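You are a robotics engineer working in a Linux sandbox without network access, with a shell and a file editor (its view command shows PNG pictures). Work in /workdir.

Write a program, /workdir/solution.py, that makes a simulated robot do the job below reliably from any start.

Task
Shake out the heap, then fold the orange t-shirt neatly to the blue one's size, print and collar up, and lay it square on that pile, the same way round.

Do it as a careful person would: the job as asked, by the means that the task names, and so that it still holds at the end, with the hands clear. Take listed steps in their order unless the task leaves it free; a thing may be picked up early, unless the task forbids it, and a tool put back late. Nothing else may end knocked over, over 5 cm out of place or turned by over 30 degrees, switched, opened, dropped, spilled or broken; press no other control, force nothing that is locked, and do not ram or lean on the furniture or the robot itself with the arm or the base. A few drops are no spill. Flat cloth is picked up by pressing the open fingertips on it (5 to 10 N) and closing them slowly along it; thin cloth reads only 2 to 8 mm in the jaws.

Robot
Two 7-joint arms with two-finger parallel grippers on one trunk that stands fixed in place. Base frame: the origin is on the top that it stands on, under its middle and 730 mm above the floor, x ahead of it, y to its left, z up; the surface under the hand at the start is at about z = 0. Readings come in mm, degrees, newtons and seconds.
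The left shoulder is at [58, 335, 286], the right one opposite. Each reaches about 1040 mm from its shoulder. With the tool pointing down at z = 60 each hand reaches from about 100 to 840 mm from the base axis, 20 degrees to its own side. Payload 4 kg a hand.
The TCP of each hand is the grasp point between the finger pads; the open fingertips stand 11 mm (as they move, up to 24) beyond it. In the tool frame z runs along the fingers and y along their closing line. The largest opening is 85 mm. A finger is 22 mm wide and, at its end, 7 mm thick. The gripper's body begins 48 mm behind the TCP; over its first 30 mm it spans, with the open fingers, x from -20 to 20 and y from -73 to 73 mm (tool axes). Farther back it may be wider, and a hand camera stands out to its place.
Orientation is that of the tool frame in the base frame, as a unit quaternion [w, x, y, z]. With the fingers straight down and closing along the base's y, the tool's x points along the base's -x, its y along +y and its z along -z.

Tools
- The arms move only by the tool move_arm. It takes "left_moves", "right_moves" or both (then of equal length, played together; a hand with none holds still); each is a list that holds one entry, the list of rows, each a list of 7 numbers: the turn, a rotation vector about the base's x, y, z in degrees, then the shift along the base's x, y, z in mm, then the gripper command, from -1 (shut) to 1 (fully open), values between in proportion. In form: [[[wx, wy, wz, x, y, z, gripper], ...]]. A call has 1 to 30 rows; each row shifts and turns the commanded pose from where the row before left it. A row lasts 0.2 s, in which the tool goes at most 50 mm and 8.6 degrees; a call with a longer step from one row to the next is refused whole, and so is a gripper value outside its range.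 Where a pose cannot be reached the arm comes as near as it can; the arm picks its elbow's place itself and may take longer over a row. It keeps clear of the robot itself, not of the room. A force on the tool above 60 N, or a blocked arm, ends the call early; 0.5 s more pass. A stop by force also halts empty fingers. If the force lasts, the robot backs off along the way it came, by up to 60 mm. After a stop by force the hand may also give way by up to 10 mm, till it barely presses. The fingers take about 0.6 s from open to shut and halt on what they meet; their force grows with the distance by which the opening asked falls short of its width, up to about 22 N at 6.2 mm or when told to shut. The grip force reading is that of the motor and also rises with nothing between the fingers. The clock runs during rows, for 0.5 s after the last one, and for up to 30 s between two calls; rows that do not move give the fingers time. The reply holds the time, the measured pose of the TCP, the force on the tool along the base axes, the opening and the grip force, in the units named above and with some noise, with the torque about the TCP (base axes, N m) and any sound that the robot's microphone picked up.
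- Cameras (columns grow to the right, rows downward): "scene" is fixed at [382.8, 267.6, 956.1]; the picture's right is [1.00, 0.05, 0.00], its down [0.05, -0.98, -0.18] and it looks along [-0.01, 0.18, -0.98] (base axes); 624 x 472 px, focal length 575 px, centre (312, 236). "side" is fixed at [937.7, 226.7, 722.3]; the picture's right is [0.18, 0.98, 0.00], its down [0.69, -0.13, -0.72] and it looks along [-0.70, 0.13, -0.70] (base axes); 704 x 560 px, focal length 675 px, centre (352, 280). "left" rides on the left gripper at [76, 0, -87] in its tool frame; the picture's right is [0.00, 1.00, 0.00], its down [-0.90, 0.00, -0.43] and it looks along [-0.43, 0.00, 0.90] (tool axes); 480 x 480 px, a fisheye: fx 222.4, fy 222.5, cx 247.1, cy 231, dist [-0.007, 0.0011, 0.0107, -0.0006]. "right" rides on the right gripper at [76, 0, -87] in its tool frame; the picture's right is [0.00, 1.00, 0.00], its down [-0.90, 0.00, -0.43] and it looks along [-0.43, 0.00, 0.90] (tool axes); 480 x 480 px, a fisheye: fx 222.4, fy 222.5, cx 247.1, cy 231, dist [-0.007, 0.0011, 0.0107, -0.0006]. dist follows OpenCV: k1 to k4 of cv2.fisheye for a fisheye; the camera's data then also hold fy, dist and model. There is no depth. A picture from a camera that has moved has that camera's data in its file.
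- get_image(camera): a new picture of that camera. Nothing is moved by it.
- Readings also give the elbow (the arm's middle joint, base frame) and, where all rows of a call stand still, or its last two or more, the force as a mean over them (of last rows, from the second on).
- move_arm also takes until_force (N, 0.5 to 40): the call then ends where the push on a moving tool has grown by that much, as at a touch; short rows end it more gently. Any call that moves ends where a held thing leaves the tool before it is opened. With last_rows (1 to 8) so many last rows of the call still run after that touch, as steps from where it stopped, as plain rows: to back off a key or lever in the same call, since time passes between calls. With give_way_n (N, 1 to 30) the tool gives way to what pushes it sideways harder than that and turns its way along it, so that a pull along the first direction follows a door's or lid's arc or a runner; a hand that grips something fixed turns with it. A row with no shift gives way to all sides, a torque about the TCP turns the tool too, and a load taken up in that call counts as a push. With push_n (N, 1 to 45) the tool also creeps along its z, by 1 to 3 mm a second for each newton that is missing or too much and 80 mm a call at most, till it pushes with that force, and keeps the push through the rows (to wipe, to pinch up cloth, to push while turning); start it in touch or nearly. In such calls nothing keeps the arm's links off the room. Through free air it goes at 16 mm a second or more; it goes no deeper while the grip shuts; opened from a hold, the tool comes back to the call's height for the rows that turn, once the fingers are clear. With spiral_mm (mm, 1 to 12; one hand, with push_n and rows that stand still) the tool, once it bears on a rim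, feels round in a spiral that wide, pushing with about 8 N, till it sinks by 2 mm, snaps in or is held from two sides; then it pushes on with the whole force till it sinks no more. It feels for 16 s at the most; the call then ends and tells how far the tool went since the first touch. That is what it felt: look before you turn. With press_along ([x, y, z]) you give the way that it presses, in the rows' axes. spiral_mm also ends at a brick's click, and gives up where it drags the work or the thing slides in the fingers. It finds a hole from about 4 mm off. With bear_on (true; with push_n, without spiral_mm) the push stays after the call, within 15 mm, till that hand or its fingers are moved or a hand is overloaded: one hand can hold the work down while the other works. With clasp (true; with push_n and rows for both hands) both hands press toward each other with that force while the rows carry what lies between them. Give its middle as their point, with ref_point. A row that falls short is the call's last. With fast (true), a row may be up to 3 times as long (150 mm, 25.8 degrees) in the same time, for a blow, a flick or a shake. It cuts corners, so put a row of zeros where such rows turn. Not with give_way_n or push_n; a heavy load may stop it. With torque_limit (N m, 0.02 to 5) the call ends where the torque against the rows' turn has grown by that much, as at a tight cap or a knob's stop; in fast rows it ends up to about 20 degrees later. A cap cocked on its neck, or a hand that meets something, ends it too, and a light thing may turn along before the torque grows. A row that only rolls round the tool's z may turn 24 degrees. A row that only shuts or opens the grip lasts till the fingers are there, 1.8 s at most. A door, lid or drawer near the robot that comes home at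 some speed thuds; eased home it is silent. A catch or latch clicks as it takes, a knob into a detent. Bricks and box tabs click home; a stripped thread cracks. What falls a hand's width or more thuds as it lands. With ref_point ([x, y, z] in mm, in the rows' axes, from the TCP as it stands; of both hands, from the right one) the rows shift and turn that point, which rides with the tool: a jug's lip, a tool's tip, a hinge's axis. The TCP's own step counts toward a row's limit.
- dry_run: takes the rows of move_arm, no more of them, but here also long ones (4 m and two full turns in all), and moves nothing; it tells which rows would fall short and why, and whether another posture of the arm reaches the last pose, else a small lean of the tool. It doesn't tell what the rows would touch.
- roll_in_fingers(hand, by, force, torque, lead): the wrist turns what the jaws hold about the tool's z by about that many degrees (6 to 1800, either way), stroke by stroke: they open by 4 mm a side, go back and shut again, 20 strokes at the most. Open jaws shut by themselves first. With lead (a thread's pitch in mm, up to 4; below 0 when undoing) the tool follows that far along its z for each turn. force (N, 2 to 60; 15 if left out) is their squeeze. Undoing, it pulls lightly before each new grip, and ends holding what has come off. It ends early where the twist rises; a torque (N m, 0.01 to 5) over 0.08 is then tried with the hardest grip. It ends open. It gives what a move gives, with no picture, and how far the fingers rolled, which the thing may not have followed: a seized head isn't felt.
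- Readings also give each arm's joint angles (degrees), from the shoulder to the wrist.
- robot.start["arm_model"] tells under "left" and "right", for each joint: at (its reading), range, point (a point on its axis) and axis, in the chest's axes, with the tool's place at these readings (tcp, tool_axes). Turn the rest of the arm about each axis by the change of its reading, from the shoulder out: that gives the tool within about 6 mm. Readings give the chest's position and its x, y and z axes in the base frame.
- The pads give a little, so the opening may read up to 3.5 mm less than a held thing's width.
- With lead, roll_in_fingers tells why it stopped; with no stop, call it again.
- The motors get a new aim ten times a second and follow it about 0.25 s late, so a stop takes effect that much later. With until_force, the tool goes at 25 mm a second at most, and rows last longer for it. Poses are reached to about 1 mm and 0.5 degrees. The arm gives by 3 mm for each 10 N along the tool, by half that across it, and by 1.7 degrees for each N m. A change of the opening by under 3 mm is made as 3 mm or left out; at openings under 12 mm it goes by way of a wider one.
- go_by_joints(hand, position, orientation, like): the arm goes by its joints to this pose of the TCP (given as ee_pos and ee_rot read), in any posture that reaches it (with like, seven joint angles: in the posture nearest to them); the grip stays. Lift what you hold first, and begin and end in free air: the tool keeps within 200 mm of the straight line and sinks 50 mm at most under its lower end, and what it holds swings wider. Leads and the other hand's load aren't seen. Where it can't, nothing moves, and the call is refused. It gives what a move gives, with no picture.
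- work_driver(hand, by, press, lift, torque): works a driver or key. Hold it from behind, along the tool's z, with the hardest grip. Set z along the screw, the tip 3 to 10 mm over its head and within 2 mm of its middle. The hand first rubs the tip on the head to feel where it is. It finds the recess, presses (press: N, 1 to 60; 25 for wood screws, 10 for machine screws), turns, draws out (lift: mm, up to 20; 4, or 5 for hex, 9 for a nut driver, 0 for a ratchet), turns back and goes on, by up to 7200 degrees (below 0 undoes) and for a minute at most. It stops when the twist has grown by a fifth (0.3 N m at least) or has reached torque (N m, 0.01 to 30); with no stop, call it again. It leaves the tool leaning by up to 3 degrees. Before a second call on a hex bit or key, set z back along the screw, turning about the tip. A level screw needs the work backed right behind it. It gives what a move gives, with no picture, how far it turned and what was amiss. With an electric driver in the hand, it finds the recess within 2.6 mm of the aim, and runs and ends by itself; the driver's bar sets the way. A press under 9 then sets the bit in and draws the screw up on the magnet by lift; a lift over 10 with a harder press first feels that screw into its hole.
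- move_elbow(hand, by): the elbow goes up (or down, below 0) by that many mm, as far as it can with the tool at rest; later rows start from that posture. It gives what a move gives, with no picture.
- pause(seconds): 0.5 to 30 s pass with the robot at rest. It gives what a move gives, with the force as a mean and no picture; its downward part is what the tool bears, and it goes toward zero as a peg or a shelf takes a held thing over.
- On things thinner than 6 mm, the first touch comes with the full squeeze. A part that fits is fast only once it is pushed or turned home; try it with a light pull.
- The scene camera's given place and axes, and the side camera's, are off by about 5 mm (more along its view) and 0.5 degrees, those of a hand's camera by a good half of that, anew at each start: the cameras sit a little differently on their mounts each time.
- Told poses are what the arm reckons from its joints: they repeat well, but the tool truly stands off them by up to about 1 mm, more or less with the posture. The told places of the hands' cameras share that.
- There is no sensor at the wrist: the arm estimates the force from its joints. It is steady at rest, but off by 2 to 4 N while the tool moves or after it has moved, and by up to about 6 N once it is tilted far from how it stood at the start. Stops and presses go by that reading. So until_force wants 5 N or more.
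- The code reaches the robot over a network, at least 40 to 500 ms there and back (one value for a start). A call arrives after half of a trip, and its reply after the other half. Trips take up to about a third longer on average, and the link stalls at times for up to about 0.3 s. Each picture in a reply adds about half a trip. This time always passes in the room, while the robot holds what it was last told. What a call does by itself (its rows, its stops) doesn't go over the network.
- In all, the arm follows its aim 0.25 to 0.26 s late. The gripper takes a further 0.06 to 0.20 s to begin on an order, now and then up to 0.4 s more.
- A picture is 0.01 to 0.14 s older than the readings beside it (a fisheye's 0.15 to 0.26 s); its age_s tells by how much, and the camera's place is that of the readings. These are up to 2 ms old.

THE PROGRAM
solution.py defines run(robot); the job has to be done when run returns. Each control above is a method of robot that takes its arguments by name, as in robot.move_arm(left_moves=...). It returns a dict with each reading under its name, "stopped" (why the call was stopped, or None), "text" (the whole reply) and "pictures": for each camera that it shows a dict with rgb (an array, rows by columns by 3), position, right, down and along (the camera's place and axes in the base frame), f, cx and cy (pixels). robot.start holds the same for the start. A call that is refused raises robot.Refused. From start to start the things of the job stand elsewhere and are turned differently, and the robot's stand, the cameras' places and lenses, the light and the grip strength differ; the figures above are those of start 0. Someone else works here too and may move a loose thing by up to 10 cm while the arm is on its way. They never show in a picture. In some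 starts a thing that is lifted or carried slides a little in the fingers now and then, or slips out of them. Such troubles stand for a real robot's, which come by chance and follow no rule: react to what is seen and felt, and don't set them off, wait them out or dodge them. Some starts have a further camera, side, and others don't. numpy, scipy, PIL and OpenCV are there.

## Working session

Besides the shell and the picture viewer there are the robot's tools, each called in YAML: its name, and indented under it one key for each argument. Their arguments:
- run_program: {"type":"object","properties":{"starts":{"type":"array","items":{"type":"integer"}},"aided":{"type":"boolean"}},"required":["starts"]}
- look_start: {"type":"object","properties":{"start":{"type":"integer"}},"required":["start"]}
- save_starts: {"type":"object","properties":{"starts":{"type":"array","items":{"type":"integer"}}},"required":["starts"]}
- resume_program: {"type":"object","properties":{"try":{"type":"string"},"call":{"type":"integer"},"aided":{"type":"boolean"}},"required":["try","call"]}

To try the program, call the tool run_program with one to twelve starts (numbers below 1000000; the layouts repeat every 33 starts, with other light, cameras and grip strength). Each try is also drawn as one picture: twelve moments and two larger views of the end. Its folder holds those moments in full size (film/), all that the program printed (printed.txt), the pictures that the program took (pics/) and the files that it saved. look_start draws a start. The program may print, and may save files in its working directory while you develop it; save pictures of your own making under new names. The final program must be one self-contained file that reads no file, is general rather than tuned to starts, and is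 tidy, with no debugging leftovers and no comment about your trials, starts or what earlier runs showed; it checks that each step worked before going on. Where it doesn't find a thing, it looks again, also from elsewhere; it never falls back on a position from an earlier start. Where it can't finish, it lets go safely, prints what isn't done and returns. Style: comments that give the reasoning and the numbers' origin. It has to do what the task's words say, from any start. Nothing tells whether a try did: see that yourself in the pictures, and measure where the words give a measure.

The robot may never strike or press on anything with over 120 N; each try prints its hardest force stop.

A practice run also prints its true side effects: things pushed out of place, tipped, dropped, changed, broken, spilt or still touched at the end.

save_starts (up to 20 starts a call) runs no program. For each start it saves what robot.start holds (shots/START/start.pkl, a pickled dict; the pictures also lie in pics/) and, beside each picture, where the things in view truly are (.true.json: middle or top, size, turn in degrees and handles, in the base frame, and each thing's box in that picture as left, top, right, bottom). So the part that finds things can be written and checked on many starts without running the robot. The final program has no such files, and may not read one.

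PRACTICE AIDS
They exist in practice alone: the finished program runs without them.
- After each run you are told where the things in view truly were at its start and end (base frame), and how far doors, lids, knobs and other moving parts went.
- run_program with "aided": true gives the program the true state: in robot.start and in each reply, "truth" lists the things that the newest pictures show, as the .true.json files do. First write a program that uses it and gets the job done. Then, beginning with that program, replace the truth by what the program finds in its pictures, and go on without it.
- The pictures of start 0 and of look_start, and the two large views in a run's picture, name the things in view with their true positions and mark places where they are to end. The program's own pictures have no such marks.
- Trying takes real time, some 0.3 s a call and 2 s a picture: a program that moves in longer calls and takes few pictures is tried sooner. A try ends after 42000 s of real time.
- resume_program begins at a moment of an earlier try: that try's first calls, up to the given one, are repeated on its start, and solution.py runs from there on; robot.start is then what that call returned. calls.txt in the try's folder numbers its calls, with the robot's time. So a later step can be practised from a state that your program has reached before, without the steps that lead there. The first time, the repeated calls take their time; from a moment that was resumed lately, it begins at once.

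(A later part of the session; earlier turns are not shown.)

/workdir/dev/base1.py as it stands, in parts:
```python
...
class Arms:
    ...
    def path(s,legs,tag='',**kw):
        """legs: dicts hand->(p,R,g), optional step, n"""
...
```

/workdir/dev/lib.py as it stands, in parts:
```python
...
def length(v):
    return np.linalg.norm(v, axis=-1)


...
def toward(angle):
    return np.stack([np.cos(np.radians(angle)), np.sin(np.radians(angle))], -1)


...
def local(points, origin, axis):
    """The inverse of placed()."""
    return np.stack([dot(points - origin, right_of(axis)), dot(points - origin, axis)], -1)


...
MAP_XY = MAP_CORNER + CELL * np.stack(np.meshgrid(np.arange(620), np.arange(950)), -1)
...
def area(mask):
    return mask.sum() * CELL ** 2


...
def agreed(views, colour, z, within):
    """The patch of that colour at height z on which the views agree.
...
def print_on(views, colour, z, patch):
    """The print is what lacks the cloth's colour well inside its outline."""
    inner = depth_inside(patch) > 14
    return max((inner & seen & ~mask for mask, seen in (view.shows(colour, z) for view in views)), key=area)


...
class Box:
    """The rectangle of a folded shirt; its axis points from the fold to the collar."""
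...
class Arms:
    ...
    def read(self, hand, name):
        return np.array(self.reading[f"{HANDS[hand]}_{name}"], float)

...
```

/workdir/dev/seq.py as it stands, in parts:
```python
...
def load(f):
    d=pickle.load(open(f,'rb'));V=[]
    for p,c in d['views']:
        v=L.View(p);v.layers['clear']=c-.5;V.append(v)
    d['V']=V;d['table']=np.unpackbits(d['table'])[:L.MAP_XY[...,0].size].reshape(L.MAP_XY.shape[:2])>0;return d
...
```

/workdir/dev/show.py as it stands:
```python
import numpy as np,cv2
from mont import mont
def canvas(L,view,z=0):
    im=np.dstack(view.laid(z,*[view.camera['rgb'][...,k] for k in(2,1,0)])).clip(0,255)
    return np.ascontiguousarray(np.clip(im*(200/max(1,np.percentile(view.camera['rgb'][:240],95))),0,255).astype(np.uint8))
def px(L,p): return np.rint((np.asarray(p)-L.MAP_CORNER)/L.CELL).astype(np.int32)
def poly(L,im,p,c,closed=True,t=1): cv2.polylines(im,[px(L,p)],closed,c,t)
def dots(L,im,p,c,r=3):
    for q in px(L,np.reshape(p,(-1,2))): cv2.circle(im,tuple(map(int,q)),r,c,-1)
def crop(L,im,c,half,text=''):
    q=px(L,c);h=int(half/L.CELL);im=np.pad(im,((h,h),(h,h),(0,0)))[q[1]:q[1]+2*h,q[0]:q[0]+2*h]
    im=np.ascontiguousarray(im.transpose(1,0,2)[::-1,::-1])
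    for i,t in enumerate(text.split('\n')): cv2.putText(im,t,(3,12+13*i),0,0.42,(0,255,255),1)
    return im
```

```bash
cd /workdir; cat src/d_scene.py; cat dev/hd.py; cat dev/res4.py
```

```text
# ---------------------------------------------------------------- knowing the table

# From this height a hand camera takes in the whole flat shirt, at 2 mm a pixel.
EYE_HEIGHT = 490.0
# The middle of what both arms reach, then places round it to look at for what is missing.
MIDDLE = np.array([380.0, 0.0])
ELSEWHERE = np.array([MIDDLE, (400, 400), (450, -350), (650, 0), (200, 0)])
CLOTH_EDGE = 4.0  # the height of the shirt's outline where it lies on the table
# The ironing board's top is 131 mm above the table's; what stands on it begins 115 mm in and is 281 high.
BOARD_TOP, IRON_INSET, IRON_TOP = 131.0, 115.0, 281.0


class Scene:
    """What the hand cameras have shown so far of the table and the pile."""

    def __init__(self, robot, arms):
        self.robot, self.arms = robot, arms
        self.votes, self.pale_votes = np.zeros((2, *MAP_XY.shape[:2]), int)
        self.table = self.blue = np.zeros(MAP_XY.shape[:2], bool)
        self.edge = self.things = self.lane = self.air = self.pile = None
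        self.pile_sizes = []

    def photograph(self, hands):
        bodies = [np.c_[self.arms.body(hand), BALL_RADII + 10] for hand in (0, 1)]
        views = []
        for hand in hands:
            picture = self.robot.get_image(camera=HANDS[hand])["pictures"][HANDS[hand]]
            views.append(View(picture, np.vstack([bodies[1 - hand], bodies[hand][:2], FIXED_BALLS])))
        self.add_to_maps(views)
        return views

    def add_to_maps(self, views):
        bare = False
        for view in views:
            wood, seen = view.shows("wood", 0)
            self.votes += 2 * wood.astype(int) - (seen & ~view.shows("orange", 0)[0])
            bare = bare | opened(wood, 16)  # the blurred edges of the print have the wood's colour too
            pale, seen = view.shows("pale", BOARD_TOP)
            self.pale_votes += 3 * pale.astype(int) - seen
        # The table top is convex, so the hull of its wood also spans what lies on it.
        wood = main_patch(opened(self.votes > 0, 24), length(MAP_XY - MIDDLE) < 400)
        if wood.any():
            self.table = filled(hull(outline(wood)))
        blue = agreed(views, "blue", PILE_TOP - 6, self.table)  # its round edge is widest under the top
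        self.blue = opened(self.table & (blue | self.blue & ~bare), 40)
        self.pile = find_folded(views, "blue", PILE_TOP - 6, filled(hull(outline(blue)))) if blue.any() else None
        if self.pile:
            self.pile_sizes.append(self.pile.size + 12)  # the last 6 mm of that edge are too dark to show their colour
            self.pile.size = np.median(self.pile_sizes, 0)
        self.map_obstacles()

    def map_obstacles(self):
        """The ironing board stands right at that edge of the table beyond which it is pale."""
        board = np.full(MAP_XY.shape[:2], 999.0)
        if self.table.any():
            corners = cv2.approxPolyDP(hull(outline(self.table)).astype(np.float32), 8, True)[:, 0]
            for a, b in zip(corners, np.roll(corners, -1, 0)):
                out = right_of(unit(b - a))
                beyond = filled(np.array([a + 30 * out, b + 30 * out, b + 130 * out, a + 130 * out]))
                if length(b - a) > 300 and self.pale_votes[beyond].sum() > 0:
                    board = np.minimum(board, (a - MAP_XY) @ out)
        # The margins are the maps' error; under the blue shirt the green one sticks out by up to 10 mm.
        self.arms.obstacles = [(board - 6, BOARD_TOP + 10), (board + IRON_INSET - 20, IRON_TOP + 10),
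                               (-depth_inside(self.blue) - 8, PILE_TOP - 6)]
        columns = np.min([length(MAP_XY - ball[XY]) - ball[3] for ball in FIXED_BALLS if ball[Z] < 50], 0)
        self.air = np.minimum(board, columns + 20)
        # Cloth may lap over the table's edge or the pile a little, but never over the robot's columns.
        self.edge, self.things = depth_inside(self.table), np.minimum(3 * (columns - 10), -depth_inside(self.blue))
        # Sliding cloth pushes what it meets, but is stiff enough to stand out over the edge.
        self.lane = np.minimum(self.edge + 60, self.things)

    def look(self, target, hands=(0, 1)):
        """Photograph a place from as nearly above it as the arms allow."""
        offsets = np.vstack([[0, 0], *(radius * toward(np.arange(0, 360, 30)) for radius in (150, 280))])
        lean = -unit(offsets) * np.degrees(np.arctan(length(offsets) / EYE_HEIGHT))[:, None]
        stands, slants = [q[None] for q in self.arms.aim], [np.zeros(1)] * 2
        for hand in hands:
            q = pose(target + offsets, EYE_HEIGHT, azimuth(hand, target + offsets), lean, JAWS)
            q[:, XYZ] += orientation(q).apply([-76, 0, 87 + TIP])  # from the camera to the fingertips
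            stands[hand], slants[hand] = q, (length(offsets) / 280) ** 2
        plan, _ = self.arms.easiest(both(0, stands[0][:, None, None], stands[1][None, :, None]), np.add.outer(*slants))
        self.arms.follow(self.arms.approach(plan), TRAVEL, fast=True)
        for hand in hands:
            if not self.arms.reading["stopped"]:
                self.arms.settle(hand, plan[hand, -1])
        return self.photograph(hands)

    def survey(self):
        """Map the table round the robot; returns roughly where the orange shirt lies."""
        views = self.photograph((0, 1))
        views += self.look(MIDDLE)
        masks = [agreed([view], "orange", CLOTH_EDGE, self.table) for view in views]
        mask = max(masks, key=area)
        return MAP_XY[mask].mean(0) if mask.any() else MIDDLE

    def find_orange(self, near, z):
        """Views that show the whole orange shirt, and its patch."""
        for target in [near, *ELSEWHERE]:
            for least_share in (0.95, 0.85):  # beside an arm's column some of it stays hidden
                views = self.look(target)
                mask = agreed(views, "orange", z, self.table)
                if area(mask) < 80 ** 2:
                    break
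                if share_seen(views, z, mask) > least_share:
                    return views, mask
                target = MAP_XY[mask].mean(0)
        raise Stuck("the orange t-shirt is nowhere to be seen on the table")

    def find_cloth(self, near):
        return Cloth(*self.find_orange(near, CLOTH_EDGE), CLOTH_EDGE)

    def find_pile(self):
        for target in [MIDDLE, *ELSEWHERE]:
            self.look(0.8 * MAP_XY[self.blue].mean(0) + 0.2 * target if self.blue.any() else target)
            if self.pile:
                return self.pile
        raise Stuck("the folded blue t-shirt is nowhere to be seen")

    def crowding(self, points, margin=20):
        """A cost for points [..., point, xy] that come close to the table's edge or to a thing on it."""
        lack = np.maximum(margin - lookup(self.edge, points), np.maximum(margin, -10) - lookup(self.things, points))
        return excess(lack, 0, 8).max(-1)

    def room_along(self, shape, routes):
        """The least room round a shape that slides along routes [route, step, (x, y, bearing)]."""
        shares = np.linspace(0, 1, 13)[:, None, None, None]
        stands = (routes[:, :-1] + shares * np.diff(routes, axis=1))[..., None, :]
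        return lookup(self.lane, placed(shape, stands[..., XY], toward(stands[..., 2]))).min((0, 2, 3))

    def least_room(self, shape, start):
        """The room that a sliding shape has to keep, unless it has less to begin with."""
        return min(22, lookup(self.lane, placed(shape, start[XY], toward(start[2]))).min() - 5)

    def routes(self, shape, start, goals, costs):
        """Free routes on which a shape slides from start to one of the goals, each (x, y, bearing), and their costs.

        A route may also end at its corner, since one hand can't always go the whole way.
        """
        least = self.least_room(shape, start)
        best = np.argsort(costs + 1e6 * (self.room_along(shape, track(goals, goals)) <= least))[:12]
        goals, costs = np.tile(goals[best], (2, 1)), np.tile(costs[best], 2)
        goals[:, 2] = start[2] + (goals[:, 2] - start[2]) % 360 - np.repeat((0, 360), len(best))
        detours = np.vstack([[0, 0], *(radius * toward(np.arange(0, 360, 45)) for radius in (60, 130, 220))])
        corners = np.array([start + (goals - start) * (along, along, turned) + [*detour, 0]
                            for detour, along, turned in itertools.product(detours, (0, 0.5), (0, 0.5, 1))])
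        routes = track(start, corners, goals).reshape(-1, 3, 3)
        legs = length(np.diff(routes, axis=1) / (100, 100, 30))
        room = self.room_along(shape, routes)
        costs = np.tile(costs, len(corners)) + legs.sum(1) + excess(50 - room, 0, 10)
        free = np.flatnonzero(room > least)
        if not len(free):
            raise NoRoom("there is no free way to slide the shirt")
        best = free[costs[free].argsort()[:300]]
        return np.concatenate([routes[best], routes[best][:, [0, 1, 1]]]), np.r_[costs[best], costs[best] + 8 + legs[best, 1]]

    def snagging(self, left, right):
        """A cost for cloth that hangs between points [..., step, xy] and comes near the board or a column."""
        points = left[..., None, :] + (right - left)[..., None, :] * np.linspace(0, 1, 9)[:, None]
        return excess(25 - lookup(self.air, points), 0, 12).max((-1, -2))

    def sites(self, shape, count, margin=20):
        """The roomiest places for a shape near the arms' middle, as origins and axes."""
        grid = MIDDLE + np.array(list(itertools.product(range(-240, 241, 15), range(-360, 361, 15))))
        found = []
        for axis in toward(np.arange(0, 360, 15)):
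            origins = grid - placed(np.mean(shape, 0), 0, axis)
            cost = self.crowding(placed(shape, origins[:, None], axis), margin) + (length(grid - MIDDLE) / 200) ** 2
            for _ in range(count):
                best = cost.argmin()
                found.append([*origins[best], *axis, cost[best]])
                cost[length(grid - grid[best]) < 40] = np.inf
        found = np.array(found)
        found = found[found[:, 4] <= max(found[:, 4].min() + 30, np.sort(found[:, 4])[len(found) // 4])]
        return found[:, :2], found[:, 2:4]

    def good_sites(self, shape, margin, cost_at, origins, axes):
        """Origins and axes for a shape round those where cost_at(origins, axes) is least, and how crowded they are.

        Room is scarce, so the best of a coarse set of sites are shifted and turned a little, again and again.
        """
        nudges = np.array([(0, 0, 0), *np.eye(3), *-np.eye(3), *itertools.product((-0.7, 0.7), repeat=3)])
        for step in (36, 20, 10, None):
            crowding = self.crowding(placed(shape, origins[:, None], axes[:, None]), margin)
            if step is None:
                return origins, axes, crowding
            cost, best = cost_at(origins, axes) + crowding, []
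            for _ in range(6):  # the best, but not all alike
                best.append(cost.argmin())
                cost[length(origins - origins[best[-1]]) + 3 * angle_between(axes, axes[best[-1]]) < 2 * step] = np.inf
            origins = (origins[best, None] + step * nudges[:, XY]).reshape(-1, 2)
            axes = toward((bearing(axes[best, None]) + step / 4 * nudges[:, 2]).ravel())

    def best_site(self, shape, margin, plans_at):
        """The best plan that lays out a shape, and its axis; plans_at gives plans [choice, site] and extra costs."""
        def brushing(origins, axes):
            """Cloth never trails quite as planned, and what brushes along the pile turns the top shirt."""
            return excess(45 - lookup(self.things, placed(shape, origins[:, None], axes[:, None])).clip(0), 0, 22).max(-1)

        def cost_at(origins, axes):
            plans, extra = plans_at(origins, axes)
            cost = self.arms.rated(plans)[1]
            return (cost + extra + 100 * excess(cost, MOST_STRAIN - 2, 1)).min(0) + brushing(origins, axes)

        origins, axes, crowding = self.good_sites(shape, margin, cost_at, *self.sites(shape, 8, margin))
        plans, extra = plans_at(origins, axes)
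        plan, (_, site) = self.arms.easiest(plans, extra + crowding + brushing(origins, axes))
        return plan, axes[site]


# hd.py run... : hem corners against the pinch of each transfer, and how they hang
import sys,glob,re,pickle,numpy as np,lib as L
for run in sys.argv[1:]:
  for d in sorted(glob.glob(f'../runs/{run}_start*')):
    log=open(d+'/log.txt').read()
    if 'ONE_STACK' in log[:200]:continue
    for m in re.finditer(r'plan stack (\[\S+)',log):
        a,b=log[:m.start()],log[m.end():]
        if 'lay_on_pile.carry' not in b.split('\nbox')[0] or '#T' not in b: continue
        bx=[x for x in re.findall(r'box (\d+) (\S+) (\S+) (\S+)',a)];pl=bx[-1]
        bx=[x for x in bx if L.length(np.array(eval(x[1]))-eval(pl[1]))>60][-1];c,ax,sz=np.array(eval(bx[1]),float),L.toward(float(bx[2])),eval(bx[3]);f=c-ax*sz[1]/2
        def at(tag,k=0):
            r=re.findall(tag+r' .*?\| (\S+) z(\S+) F(\S+) w(\S+) \| (\S+) z(\S+) F(\S+) w(\S+).*\n.*\n(?: +!.*\n)* +#T (\S+) (\S+)',b.split('\nbox')[0])[k]
            return np.array([eval(r[0])+[float(r[1])],eval(r[4])+[float(r[5])]]),(r[3],r[7]),np.array(eval(r[8])),(eval(r[2])[2],eval(r[6])[2])
        T0=np.array(pickle.load(open(d+'/look_%03d.pkl'%int(bx[0]),'rb'))['T']['own_corners']);h0=L.local(T0[:2,:2],f,ax);o=np.argsort(-h0[:,0])
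        _,w0,_,F=at('touch_down',-1);p1,w1,T1,_=at('lay_on_pile.pinch');p2,w2,T2,_=at('lay_on_pile.carry');p3,w3,T3,_=at('lay_on_pile.carry',-1)
        ok=L.length(T3[o]-p3)
        print(run[1:],d.split('start')[1],m.group(1),sz,'hem',*np.rint(h0[o]).astype(int),'F',F,'open',w0[0][:2],'grip',*w1,'z1',T1[o,2],'| hang dz',(T2[o,2]-p2[:,2]).astype(int),'grip',*w2,'| laid d',ok.astype(int),'DROP' if ok.max()>105 else '')
# res4.py run h [starts...] : packet on the table, then every look at it on the pile, up to the first check
import sys,re
from pk import *
run,h=sys.argv[1],int(sys.argv[2]);ims=[]
for s in sys.argv[3:] or [d.split('start')[1] for d in sorted(glob.glob(f'../runs/{run}_start*'))]:
    log=open(f'../runs/{run}_start{s}/log.txt').read()
    for m in re.finditer(r'plan stack \[',log):
        rest=re.split(r'\n(?:RESULT|SETBACK the [sfc]|NEXT|HALT)',log[m.start():])[0]
        if 'lay_on_pile' not in rest.split('\nbox')[0] or '\nbox' not in rest: continue
        i=log.rindex('plan fold [',0,m.start());ns=list(dict.fromkeys(re.findall(r'box (\d+) ',rest)))
        ims+=[view(run,s,re.findall(r'box (\d+) ',log[i:])[0]),view(run,s,ns[0],58,170),view(run,s,ns[-1],58)]
ims=[cv2.resize(i,(600,600)) for i in ims]
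mont(ims,'m.png',6,h)
```

```bash
cd /workdir/dev; export OMP_NUM_THREADS=1; python3 hd.py 016 017 018 019 2>&1 | cut -c1-170; grep -h RESULT ../runs/019*/log.txt; for d in ../runs/019*; do echo $d $(grep -m1 -B3 RESULT $d/log.txt | grep -o ' t [0-9.]* real [0-9]*' | tail -1) $(grep -m1 -A2 'plan fold_side' $d/log.txt | grep -o ' t [0-9.]* real [0-9]*' | tail -1) END $(grep -o ' t [0-9.]* real [0-9]*' $d/log.txt | tail -1); done
```

```text
16 331 [3,2] [184, 234] hem [ 38 156] [-54 165] F (8, 5) open 85 grip 7.9 8.9 z1 [20 20] | hang dz [-24  -2] grip 7.3 8.2 | laid d [81 29] 
16 334 [0,2] [182, 225] hem [ 40 180] [-24 168] F (4, 6) open 79 grip 9.3 8.7 z1 [27 20] | hang dz [ 2 -9] grip 8.7 8.4 | laid d [41 58] 
16 340 [0,4] [201, 231] hem [ 55 154] [-22 177] F (5, 10) open 85 grip 10.0 9.6 z1 [ 8 20] | hang dz [-26  -6] grip 9.2 8.4 | laid d [42 68] 
16 342 [0,0] [188, 216] hem [ 38 171] [-22 188] F (10, 7) open 76 grip 6.8 8.8 z1 [12 17] | hang dz [-28 -13] grip 6.5 8.0 | laid d [51 52] 
16 343 [2,6] [202, 228] hem [ 48 156] [-39 161] F (10, 5) open 86 grip 7.6 8.1 z1 [10  2] | hang dz [-199  -27] grip 7.1 7.1 | laid d [149  51] DROP
16 344 [0,6] [198, 218] hem [ 30 180] [-27 183] F (8, 8) open 76 grip 8.6 9.8 z1 [20 22] | hang dz [-12  -4] grip 8.2 9.4 | laid d [50 41] 
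16 344 [0,2] [181, 227] hem [ 30 172] [-34 175] F (4, 4) open 85 grip 10.5 10.9 z1 [24 23] | hang dz [ -1 -17] grip 10.1 9.8 | laid d [51 43] 
16 345 [0,0] [194, 221] hem [ 47 186] [-23 174] F (4, 8) open 80 grip 7.1 8.0 z1 [21 24] | hang dz [-13 -12] grip 6.8 7.7 | laid d [35 53] 
16 345 [0,2] [188, 217] hem [ 36 188] [-43 184] F (6, 7) open 75 grip 8.3 8.8 z1 [26 21] | hang dz [ -3 -17] grip 8.3 8.0 | laid d [43 33] 
16 349 [0,6] [184, 231] hem [ 16 172] [-33 177] F (10, 6) open 85 grip 9.1 10.6 z1 [18 25] | hang dz [-16   0] grip 8.7 9.9 | laid d [70 40] 
16 353 [0,0] [185, 228] hem [ 25 185] [ -9 183] F (8, 8) open 85 grip 10.3 8.1 z1 [26 22] | hang dz [ -8 -12] grip 9.9 6.9 | laid d [54 68] 
16 353 [0,0] [183, 228] hem [ 36 170] [-34 181] F (6, 6) open 85 grip 9.9 9.9 z1 [26 21] | hang dz [-8 -7] grip 8.7 9.7 | laid d [44 40] 
16 354 [0,4] [180, 227] hem [ 30 160] [-28 175] F (3, 7) open 85 grip 9.5 9.5 z1 [21 23] | hang dz [-8 -3] grip 9.5 9.1 | laid d [48 54] 
16 354 [0,4] [188, 231] hem [ 51 170] [-22 166] F (4, 6) open 85 grip 9.5 9.9 z1 [23 27] | hang dz [-11  -4] grip 9.1 9.5 | laid d [34 69] 
16 357 [5,0] [188, 236] hem [ 33 154] [-38 168] F (6, 4) open 85 grip 8.1 10.4 z1 [ 9 24] | hang dz [-204   -5] grip 7.0 9.2 | laid d [128  42] DROP
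16 357 [5,0] [189, 238] hem [ 29 171] [-36 162] F (5, 3) open 85 grip 10.7 10.7 z1 [25 16] | hang dz [-7 -5] grip 10.4 10.0 | laid d [52 50] 
16 358 [0,7] [197, 221] hem [ 73 161] [-23 169] F (8, 8) open 82 grip 8.1 8.4 z1 [ 9 14] | hang dz [-28 -16] grip 7.3 8.1 | laid d [30 62] 
Traceback (most recent call last):
  File "/workdir/dev/hd.py", line 5, in <module>
    log=open(d+'/log.txt').read()
        ~~~~^^^^^^^^^^^^^^
FileNotFoundError: [Errno 2] No such file or directory: '../runs/017_start353/log.txt'
RESULT misfit 12 off [5,5] turn -3 [193,225] out 4 full 0.96 print 158
RESULT misfit 13 off [3,9] turn -2 [185,231] out 3 full 0.96 print 153
RESULT misfit 12 off [3,8] turn -2 [185,231] out 4 full 0.96 print 152
RESULT misfit 13 off [-2,9] turn 3 [184,231] out 5 full 0.96 print 158
RESULT misfit 12 off [0,7] turn -1 [201,238] out 5 full 0.94 print 159
RESULT misfit 12 off [0,7] turn -1 [201,238] out 5 full 0.94 print 159
RESULT misfit 6 off [2,3] turn 1 [183,227] out 5 full 0.95 print 154
RESULT misfit 7 off [2,3] turn 2 [182,226] out 8 full 0.96 print 153
RESULT misfit 13 off [1,5] turn -1 [198,238] out 5 full 0.95 print 153
RESULT misfit 9 off [-2,4] turn 1 [197,222] out 4 full 0.96 print 161
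RESULT misfit 14 off [4,10] turn -1 [188,228] out 8 full 0.94 print 168
../runs/019_start366 t 222.9 real 2262 END t 433.7 real 5893
../runs/019_start369 t 163.0 real 1771 END t 355.2 real 4728
../runs/019_start372 t 269.2 real 3491 END t 381.0 real 5745
../runs/019_start373 t 162.5 real 1756 END t 375.4 real 5000
../runs/019_start374 t 206.6 real 2029 END t 372.9 real 4556
../runs/019_start379 t 151.6 real 1785 END t 360.8 real 5708
../runs/019_start380 t 123.9 real 1241 END t 297.3 real 3975
../runs/019_start381 t 195.8 real 2202 END t 441.1 real 5746
../runs/019_start383 t 204.2 real 2198 END t 407.1 real 5855
../runs/019_start384 t 224.1 real 2331 END t 415.4 real 5935
../runs/019_start388 t 158.3 real 1994 END t 418.0 real 5863
../runs/019_start390 t 319.1 real 3437 END t 478.2 real 5717
```

```bash
cd /workdir/dev; export OMP_NUM_THREADS=1; cat pk.py; python3 res4.py 019 300; grep -h "^END" ../runs/019*/log.txt | cut -c1-600 | head -3
```

```text
# pk.py cols h run:start:look[:z] ... : packet in its own frame, at 0.7 mm a pixel
import sys,glob,re,cv2
from seq import *
def view(run,s,n,z=20,w=150):
    d=load(f'../runs/{run}_start{s}/look_{int(n):03d}.pkl');log=open(f'../runs/{run}_start{s}/log.txt').read()
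    b=min(re.findall(r'box (\d+) (\S+) (\S+) (.*)',log)[::-1],key=lambda b:abs(int(b[0])-int(n)))[1:];o=np.array(eval(b[0]),float);ax=L.toward(float(b[1]))
    if z>40 and d['B']: o=np.array(d['B']['centre'][:2]);ax=L.toward(d['B']['yaw']+90)
    v=min(d['V'],key=lambda v:L.length(np.array(v.camera['position'][:2])-o))
    g=L.placed(np.stack(np.meshgrid(np.arange(-w,w,.5),np.arange(w,-w,-.5)),-1),o,ax)
    im=cv2.remap(np.asarray(v.camera['rgb'],np.uint8)[...,::-1],v.project(np.dstack([g,g[...,0]*0+z]))[0].astype(np.float32),None,cv2.INTER_CUBIC)
    im=np.clip(im*(215/np.percentile(im,97)),0,255).astype(np.uint8)
    for x in(-94,94):im[::8,2*(w+x)]=255
    for x in(-114,114):im[2*(w+x),::8]=255
    if d['T']:
        for q,col in zip(d['T']['own_corners']+[d['T']['neck']],[(255,0,0),(255,255,0),(0,255,0),(0,255,255),(255,255,255)]):
            u=L.local(np.array(q[:2]),o,ax);cv2.circle(im,(int(2*(w+u[0])),int(2*(w-u[1]))),5,col,-1)
    cv2.putText(im,f'{s}:{n} {b[2]}',(3,20),0,.7,(0,255,255),2);return im
if __name__=='__main__':
    mont([view(*a.split(':')[:3],*map(int,a.split(':')[3:])) for a in sys.argv[3:]],'m.png',int(sys.argv[1]),int(sys.argv[2]))
END t 433.7 {'name': 'orange t-shirt', 'centre': [372.0, 485.0, 55.0], 'corners': [[345.0, 370.0, 55.0], [485.0, 420.0, 59.0], [431.0, 602.0, 51.0], [284.0, 565.0, 45.0]], 'top_z': 82.0, 'own_corners': [[317.0, 457.0, 64.0], [312.0, 497.0, 59.0], [314.0, 474.0, 51.0], [360.0, 467.0, 57.0]], 'lies_open': 0.23, 'neck': [297.0, 466.0, 51.0]} {'name': 'folded blue t-shirt', 'centre': [348.0, 475.0, 31.0], 'size': [189.0, 229.0, 21.0], 'yaw': 108.0, 'tilt': 0, 'foot_top_z': [21.0, 42.0]}
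END t 355.2 {'name': 'orange t-shirt', 'centre': [631.0, -257.0, 55.0], 'corners': [[495.0, -208.0, 49.0], [620.0, -393.0, 59.0], [757.0, -292.0, 60.0], [631.0, -108.0, 50.0]], 'top_z': 80.0, 'own_corners': [[560.0, -217.0, 49.0], [626.0, -189.0, 55.0], [642.0, -225.0, 47.0], [570.0, -283.0, 50.0]], 'lies_open': 0.29, 'neck': [565.0, -151.0, 36.0]} {'name': 'folded blue t-shirt', 'centre': [627.0, -255.0, 31.0], 'size': [189.0, 229.0, 21.0], 'yaw': 38.0, 'tilt': 0, 'foot_top_z': [21.0, 42.0]}
END t 381.0 {'name': 'orange t-shirt', 'centre': [597.0, 197.0, 57.0], 'corners': [[485.0, 273.0, 30.0], [505.0, 79.0, 31.0], [699.0, 156.0, 52.0], [678.0, 293.0, 57.0]], 'top_z': 95.0, 'own_corners': [[656.0, 188.0, 43.0], [528.0, 223.0, 55.0], [557.0, 169.0, 43.0], [536.0, 120.0, 43.0]], 'lies_open': 0.26, 'neck': [497.0, 171.0, 2.0]} {'name': 'folded blue t-shirt', 'centre': [624.0, 192.0, 31.0], 'size': [189.0, 229.0, 21.0], 'yaw': 95.0, 'tilt': 0, 'foot_top_z': [21.0, 42.0]}
```

View /workdir/dev/m.png

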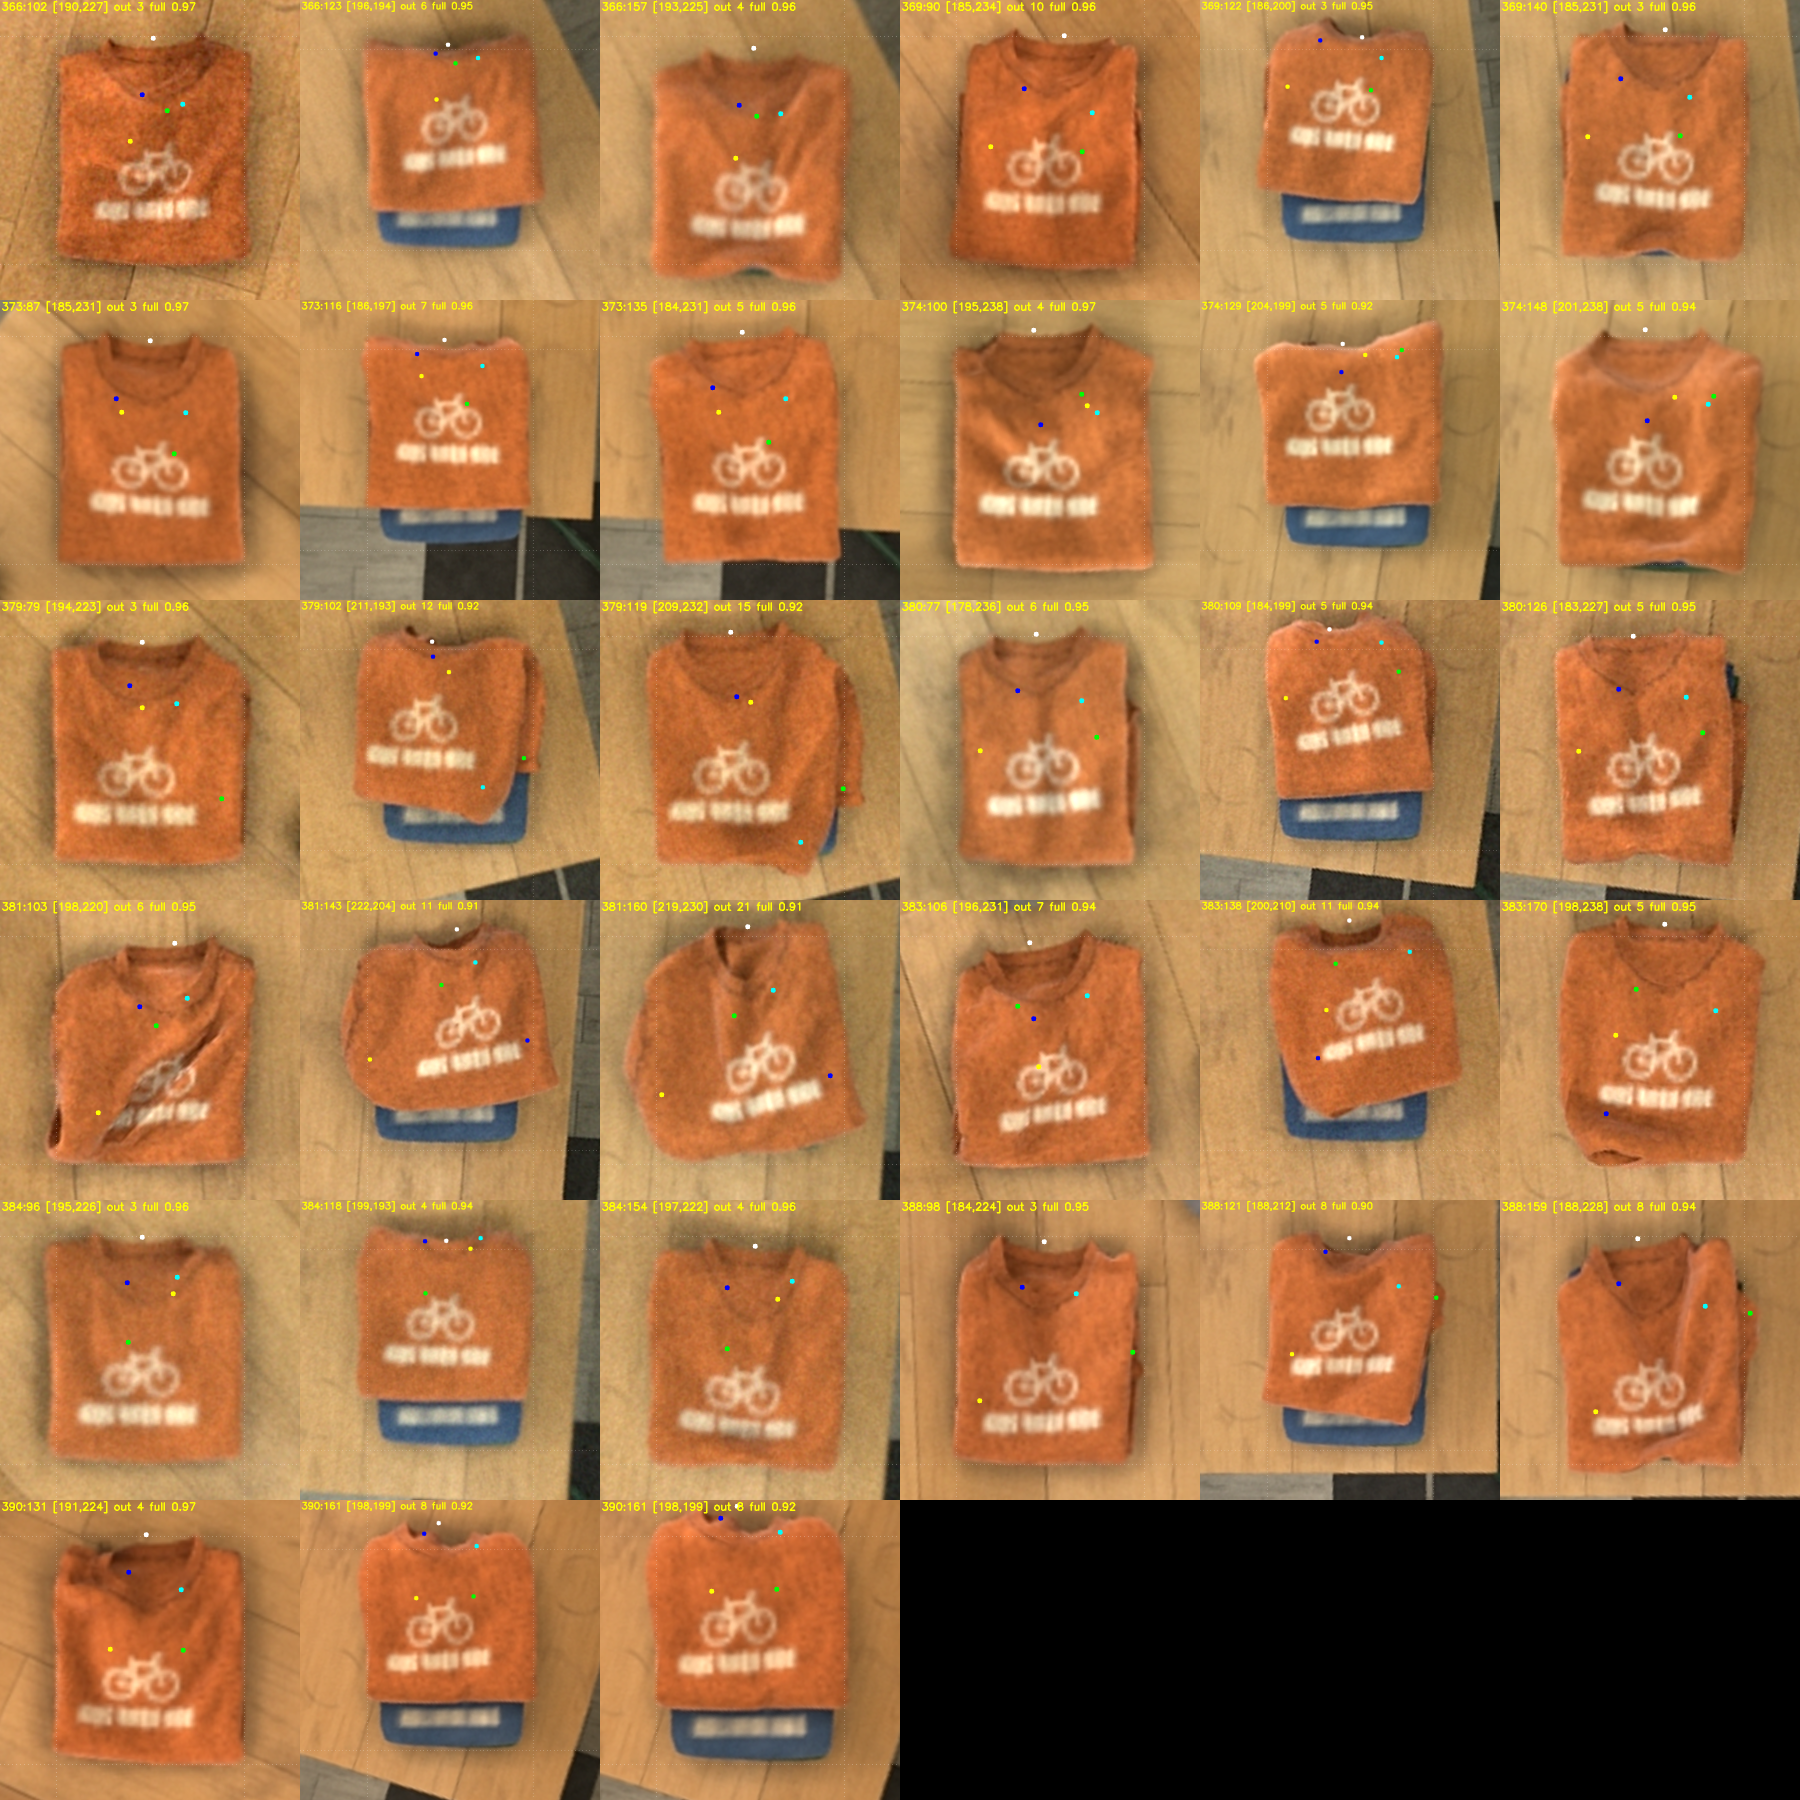

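```bash
cd /workdir/dev; export OMP_NUM_THREADS=1; cat > pa.py <<'E'
# pa.py runs : print area and shading of every packet box
import sys,re,glob,os
from seq import *
from scipy import ndimage
for run in sys.argv[1:]:
  for d in sorted(glob.glob(f'../runs/{run}_start*')):
    log=open(d+'/log.txt').read();out=[]
    for n,c,b,sz in dict((x[0],x) for x in re.findall(r'box (\d+) (\S+) (\S+) (\S+) out',log)).values():
        if eval(sz)[1]>260 or not os.path.exists(d+'/look_%03d.pkl'%int(n)): continue
        D=load(d+'/look_%03d.pkl'%int(n));V=D['V'];c=np.array(eval(c),float)
        on=D['B'] and L.length(np.array(D['B']['centre'][:2])-c)<90;z=12+42*bool(on)
        m=L.agreed(V,'orange',z,L.length(L.MAP_XY-c)<60)
        if L.area(m)<150**2: continue
        p=L.print_on(V,'orange',z,m)
        if not p.any(): continue
        bx=L.Box(m,L.toward(float(b)));s,t=L.local(L.MAP_XY[p],bx.centre,bx.axis).T
        out.append('%s%s a%d w%d'%(n,'P' if on else 'T',L.area(p),np.ptp(np.percentile(s,(1,99)))))
    print(d[-8:],' | '.join(out))
E
python3 pa.py 016 019
```

```text
start331 139T a5008 w110 | 149T a5224 w112 | 173P a4964 w107
start334 94T a5240 w116 | 103T a5180 w112 | 126P a5596 w116
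start340 113T a5780 w115 | 122T a5304 w114 | 143P a5288 w114
start342 159T a4824 w114 | 169T a4468 w110 | 192P a5356 w116
start343 97T a5404 w119 | 107T a5256 w116 | 118T a5252 w116 | 140P a5328 w117
start344 112T a5168 w115 | 121T a5316 w112 | 141P a5252 w113 | 262T a5280 w113 | 272T a5376 w113 | 292P a5328 w112
start345 88T a5412 w117 | 99T a5020 w115 | 120P a5544 w117 | 293T a5448 w119 | 303T a5376 w116 | 323P a5700 w119
start349 123T a5752 w120 | 134T a5500 w116 | 159P a5652 w117
start353 94T a5648 w111 | 103T a5508 w110 | 124P a5560 w114 | 248T a5392 w114 | 257T a5456 w116 | 279P a5576 w116
start354 103T a5392 w111 | 113T a5124 w108 | 133P a4840 w107 | 303T a5100 w111 | 313T a5068 w112 | 336P a5120 w114
start357 130T a5108 w106 | 139T a5240 w110 | 160P a5516 w113 | 293T a5584 w117 | 302T a5332 w113 | 323P a5544 w116
start358 225T a4660 w107 | 236T a4636 w105 | 258P a4820 w111
start366 102T a5656 w114 | 123P a5428 w114 | 138P a5412 w111 | 154P a5160 w111 | 157P a5228 w111 | 160P a5244 w111
start369 90T a5376 w118 | 101T a5308 w111 | 122P a5488 w116 | 137P a5100 w112 | 140P a5076 w112 | 143P a5068 w112 | 146P a5052 w112
start372 104T a5452 w113
start373 87T a5816 w118 | 96T a5536 w117 | 116P a5768 w118 | 132P a5460 w113 | 135P a5400 w113 | 142P a5328 w113
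start374 100T a5912 w116 | 109T a5500 w114 | 129P a5620 w115 | 145P a5400 w113 | 148P a5392 w112 | 151P a5360 w112 | 154P a5404 w112
start379 79T a5660 w120 | 102P a5692 w117 | 116P a5396 w115 | 119P a5400 w115 | 122P a5448 w115
start380 77T a5236 w110 | 87T a5648 w110 | 109P a5788 w113 | 123P a5256 w108 | 126P a5224 w108 | 129P a5240 w108 | 132P a5200 w108
start381 103T a3628 w93 | 112T a3664 w91 | 122T a4012 w93 | 143P a5536 w115 | 157P a5172 w110 | 160P a5128 w109 | 163P a5160 w108
start383 106T a4704 w101 | 116T a4656 w106 | 138P a5320 w113 | 152P a5376 w113 | 167P a5392 w113 | 170P a5440 w113 | 173P a5388 w113
start384 96T a5768 w116 | 118P a5784 w117 | 134P a5400 w114 | 151P a5052 w113 | 154P a5060 w114 | 157P a5068 w114
start388 98T a5556 w115 | 121P a5400 w116 | 137P a4812 w113 | 156P a4620 w110 | 159P a4688 w110 | 162P a4672 w111
start390 131T a5388 w113 | 140T a5088 w113 | 161P a5200 w114
```

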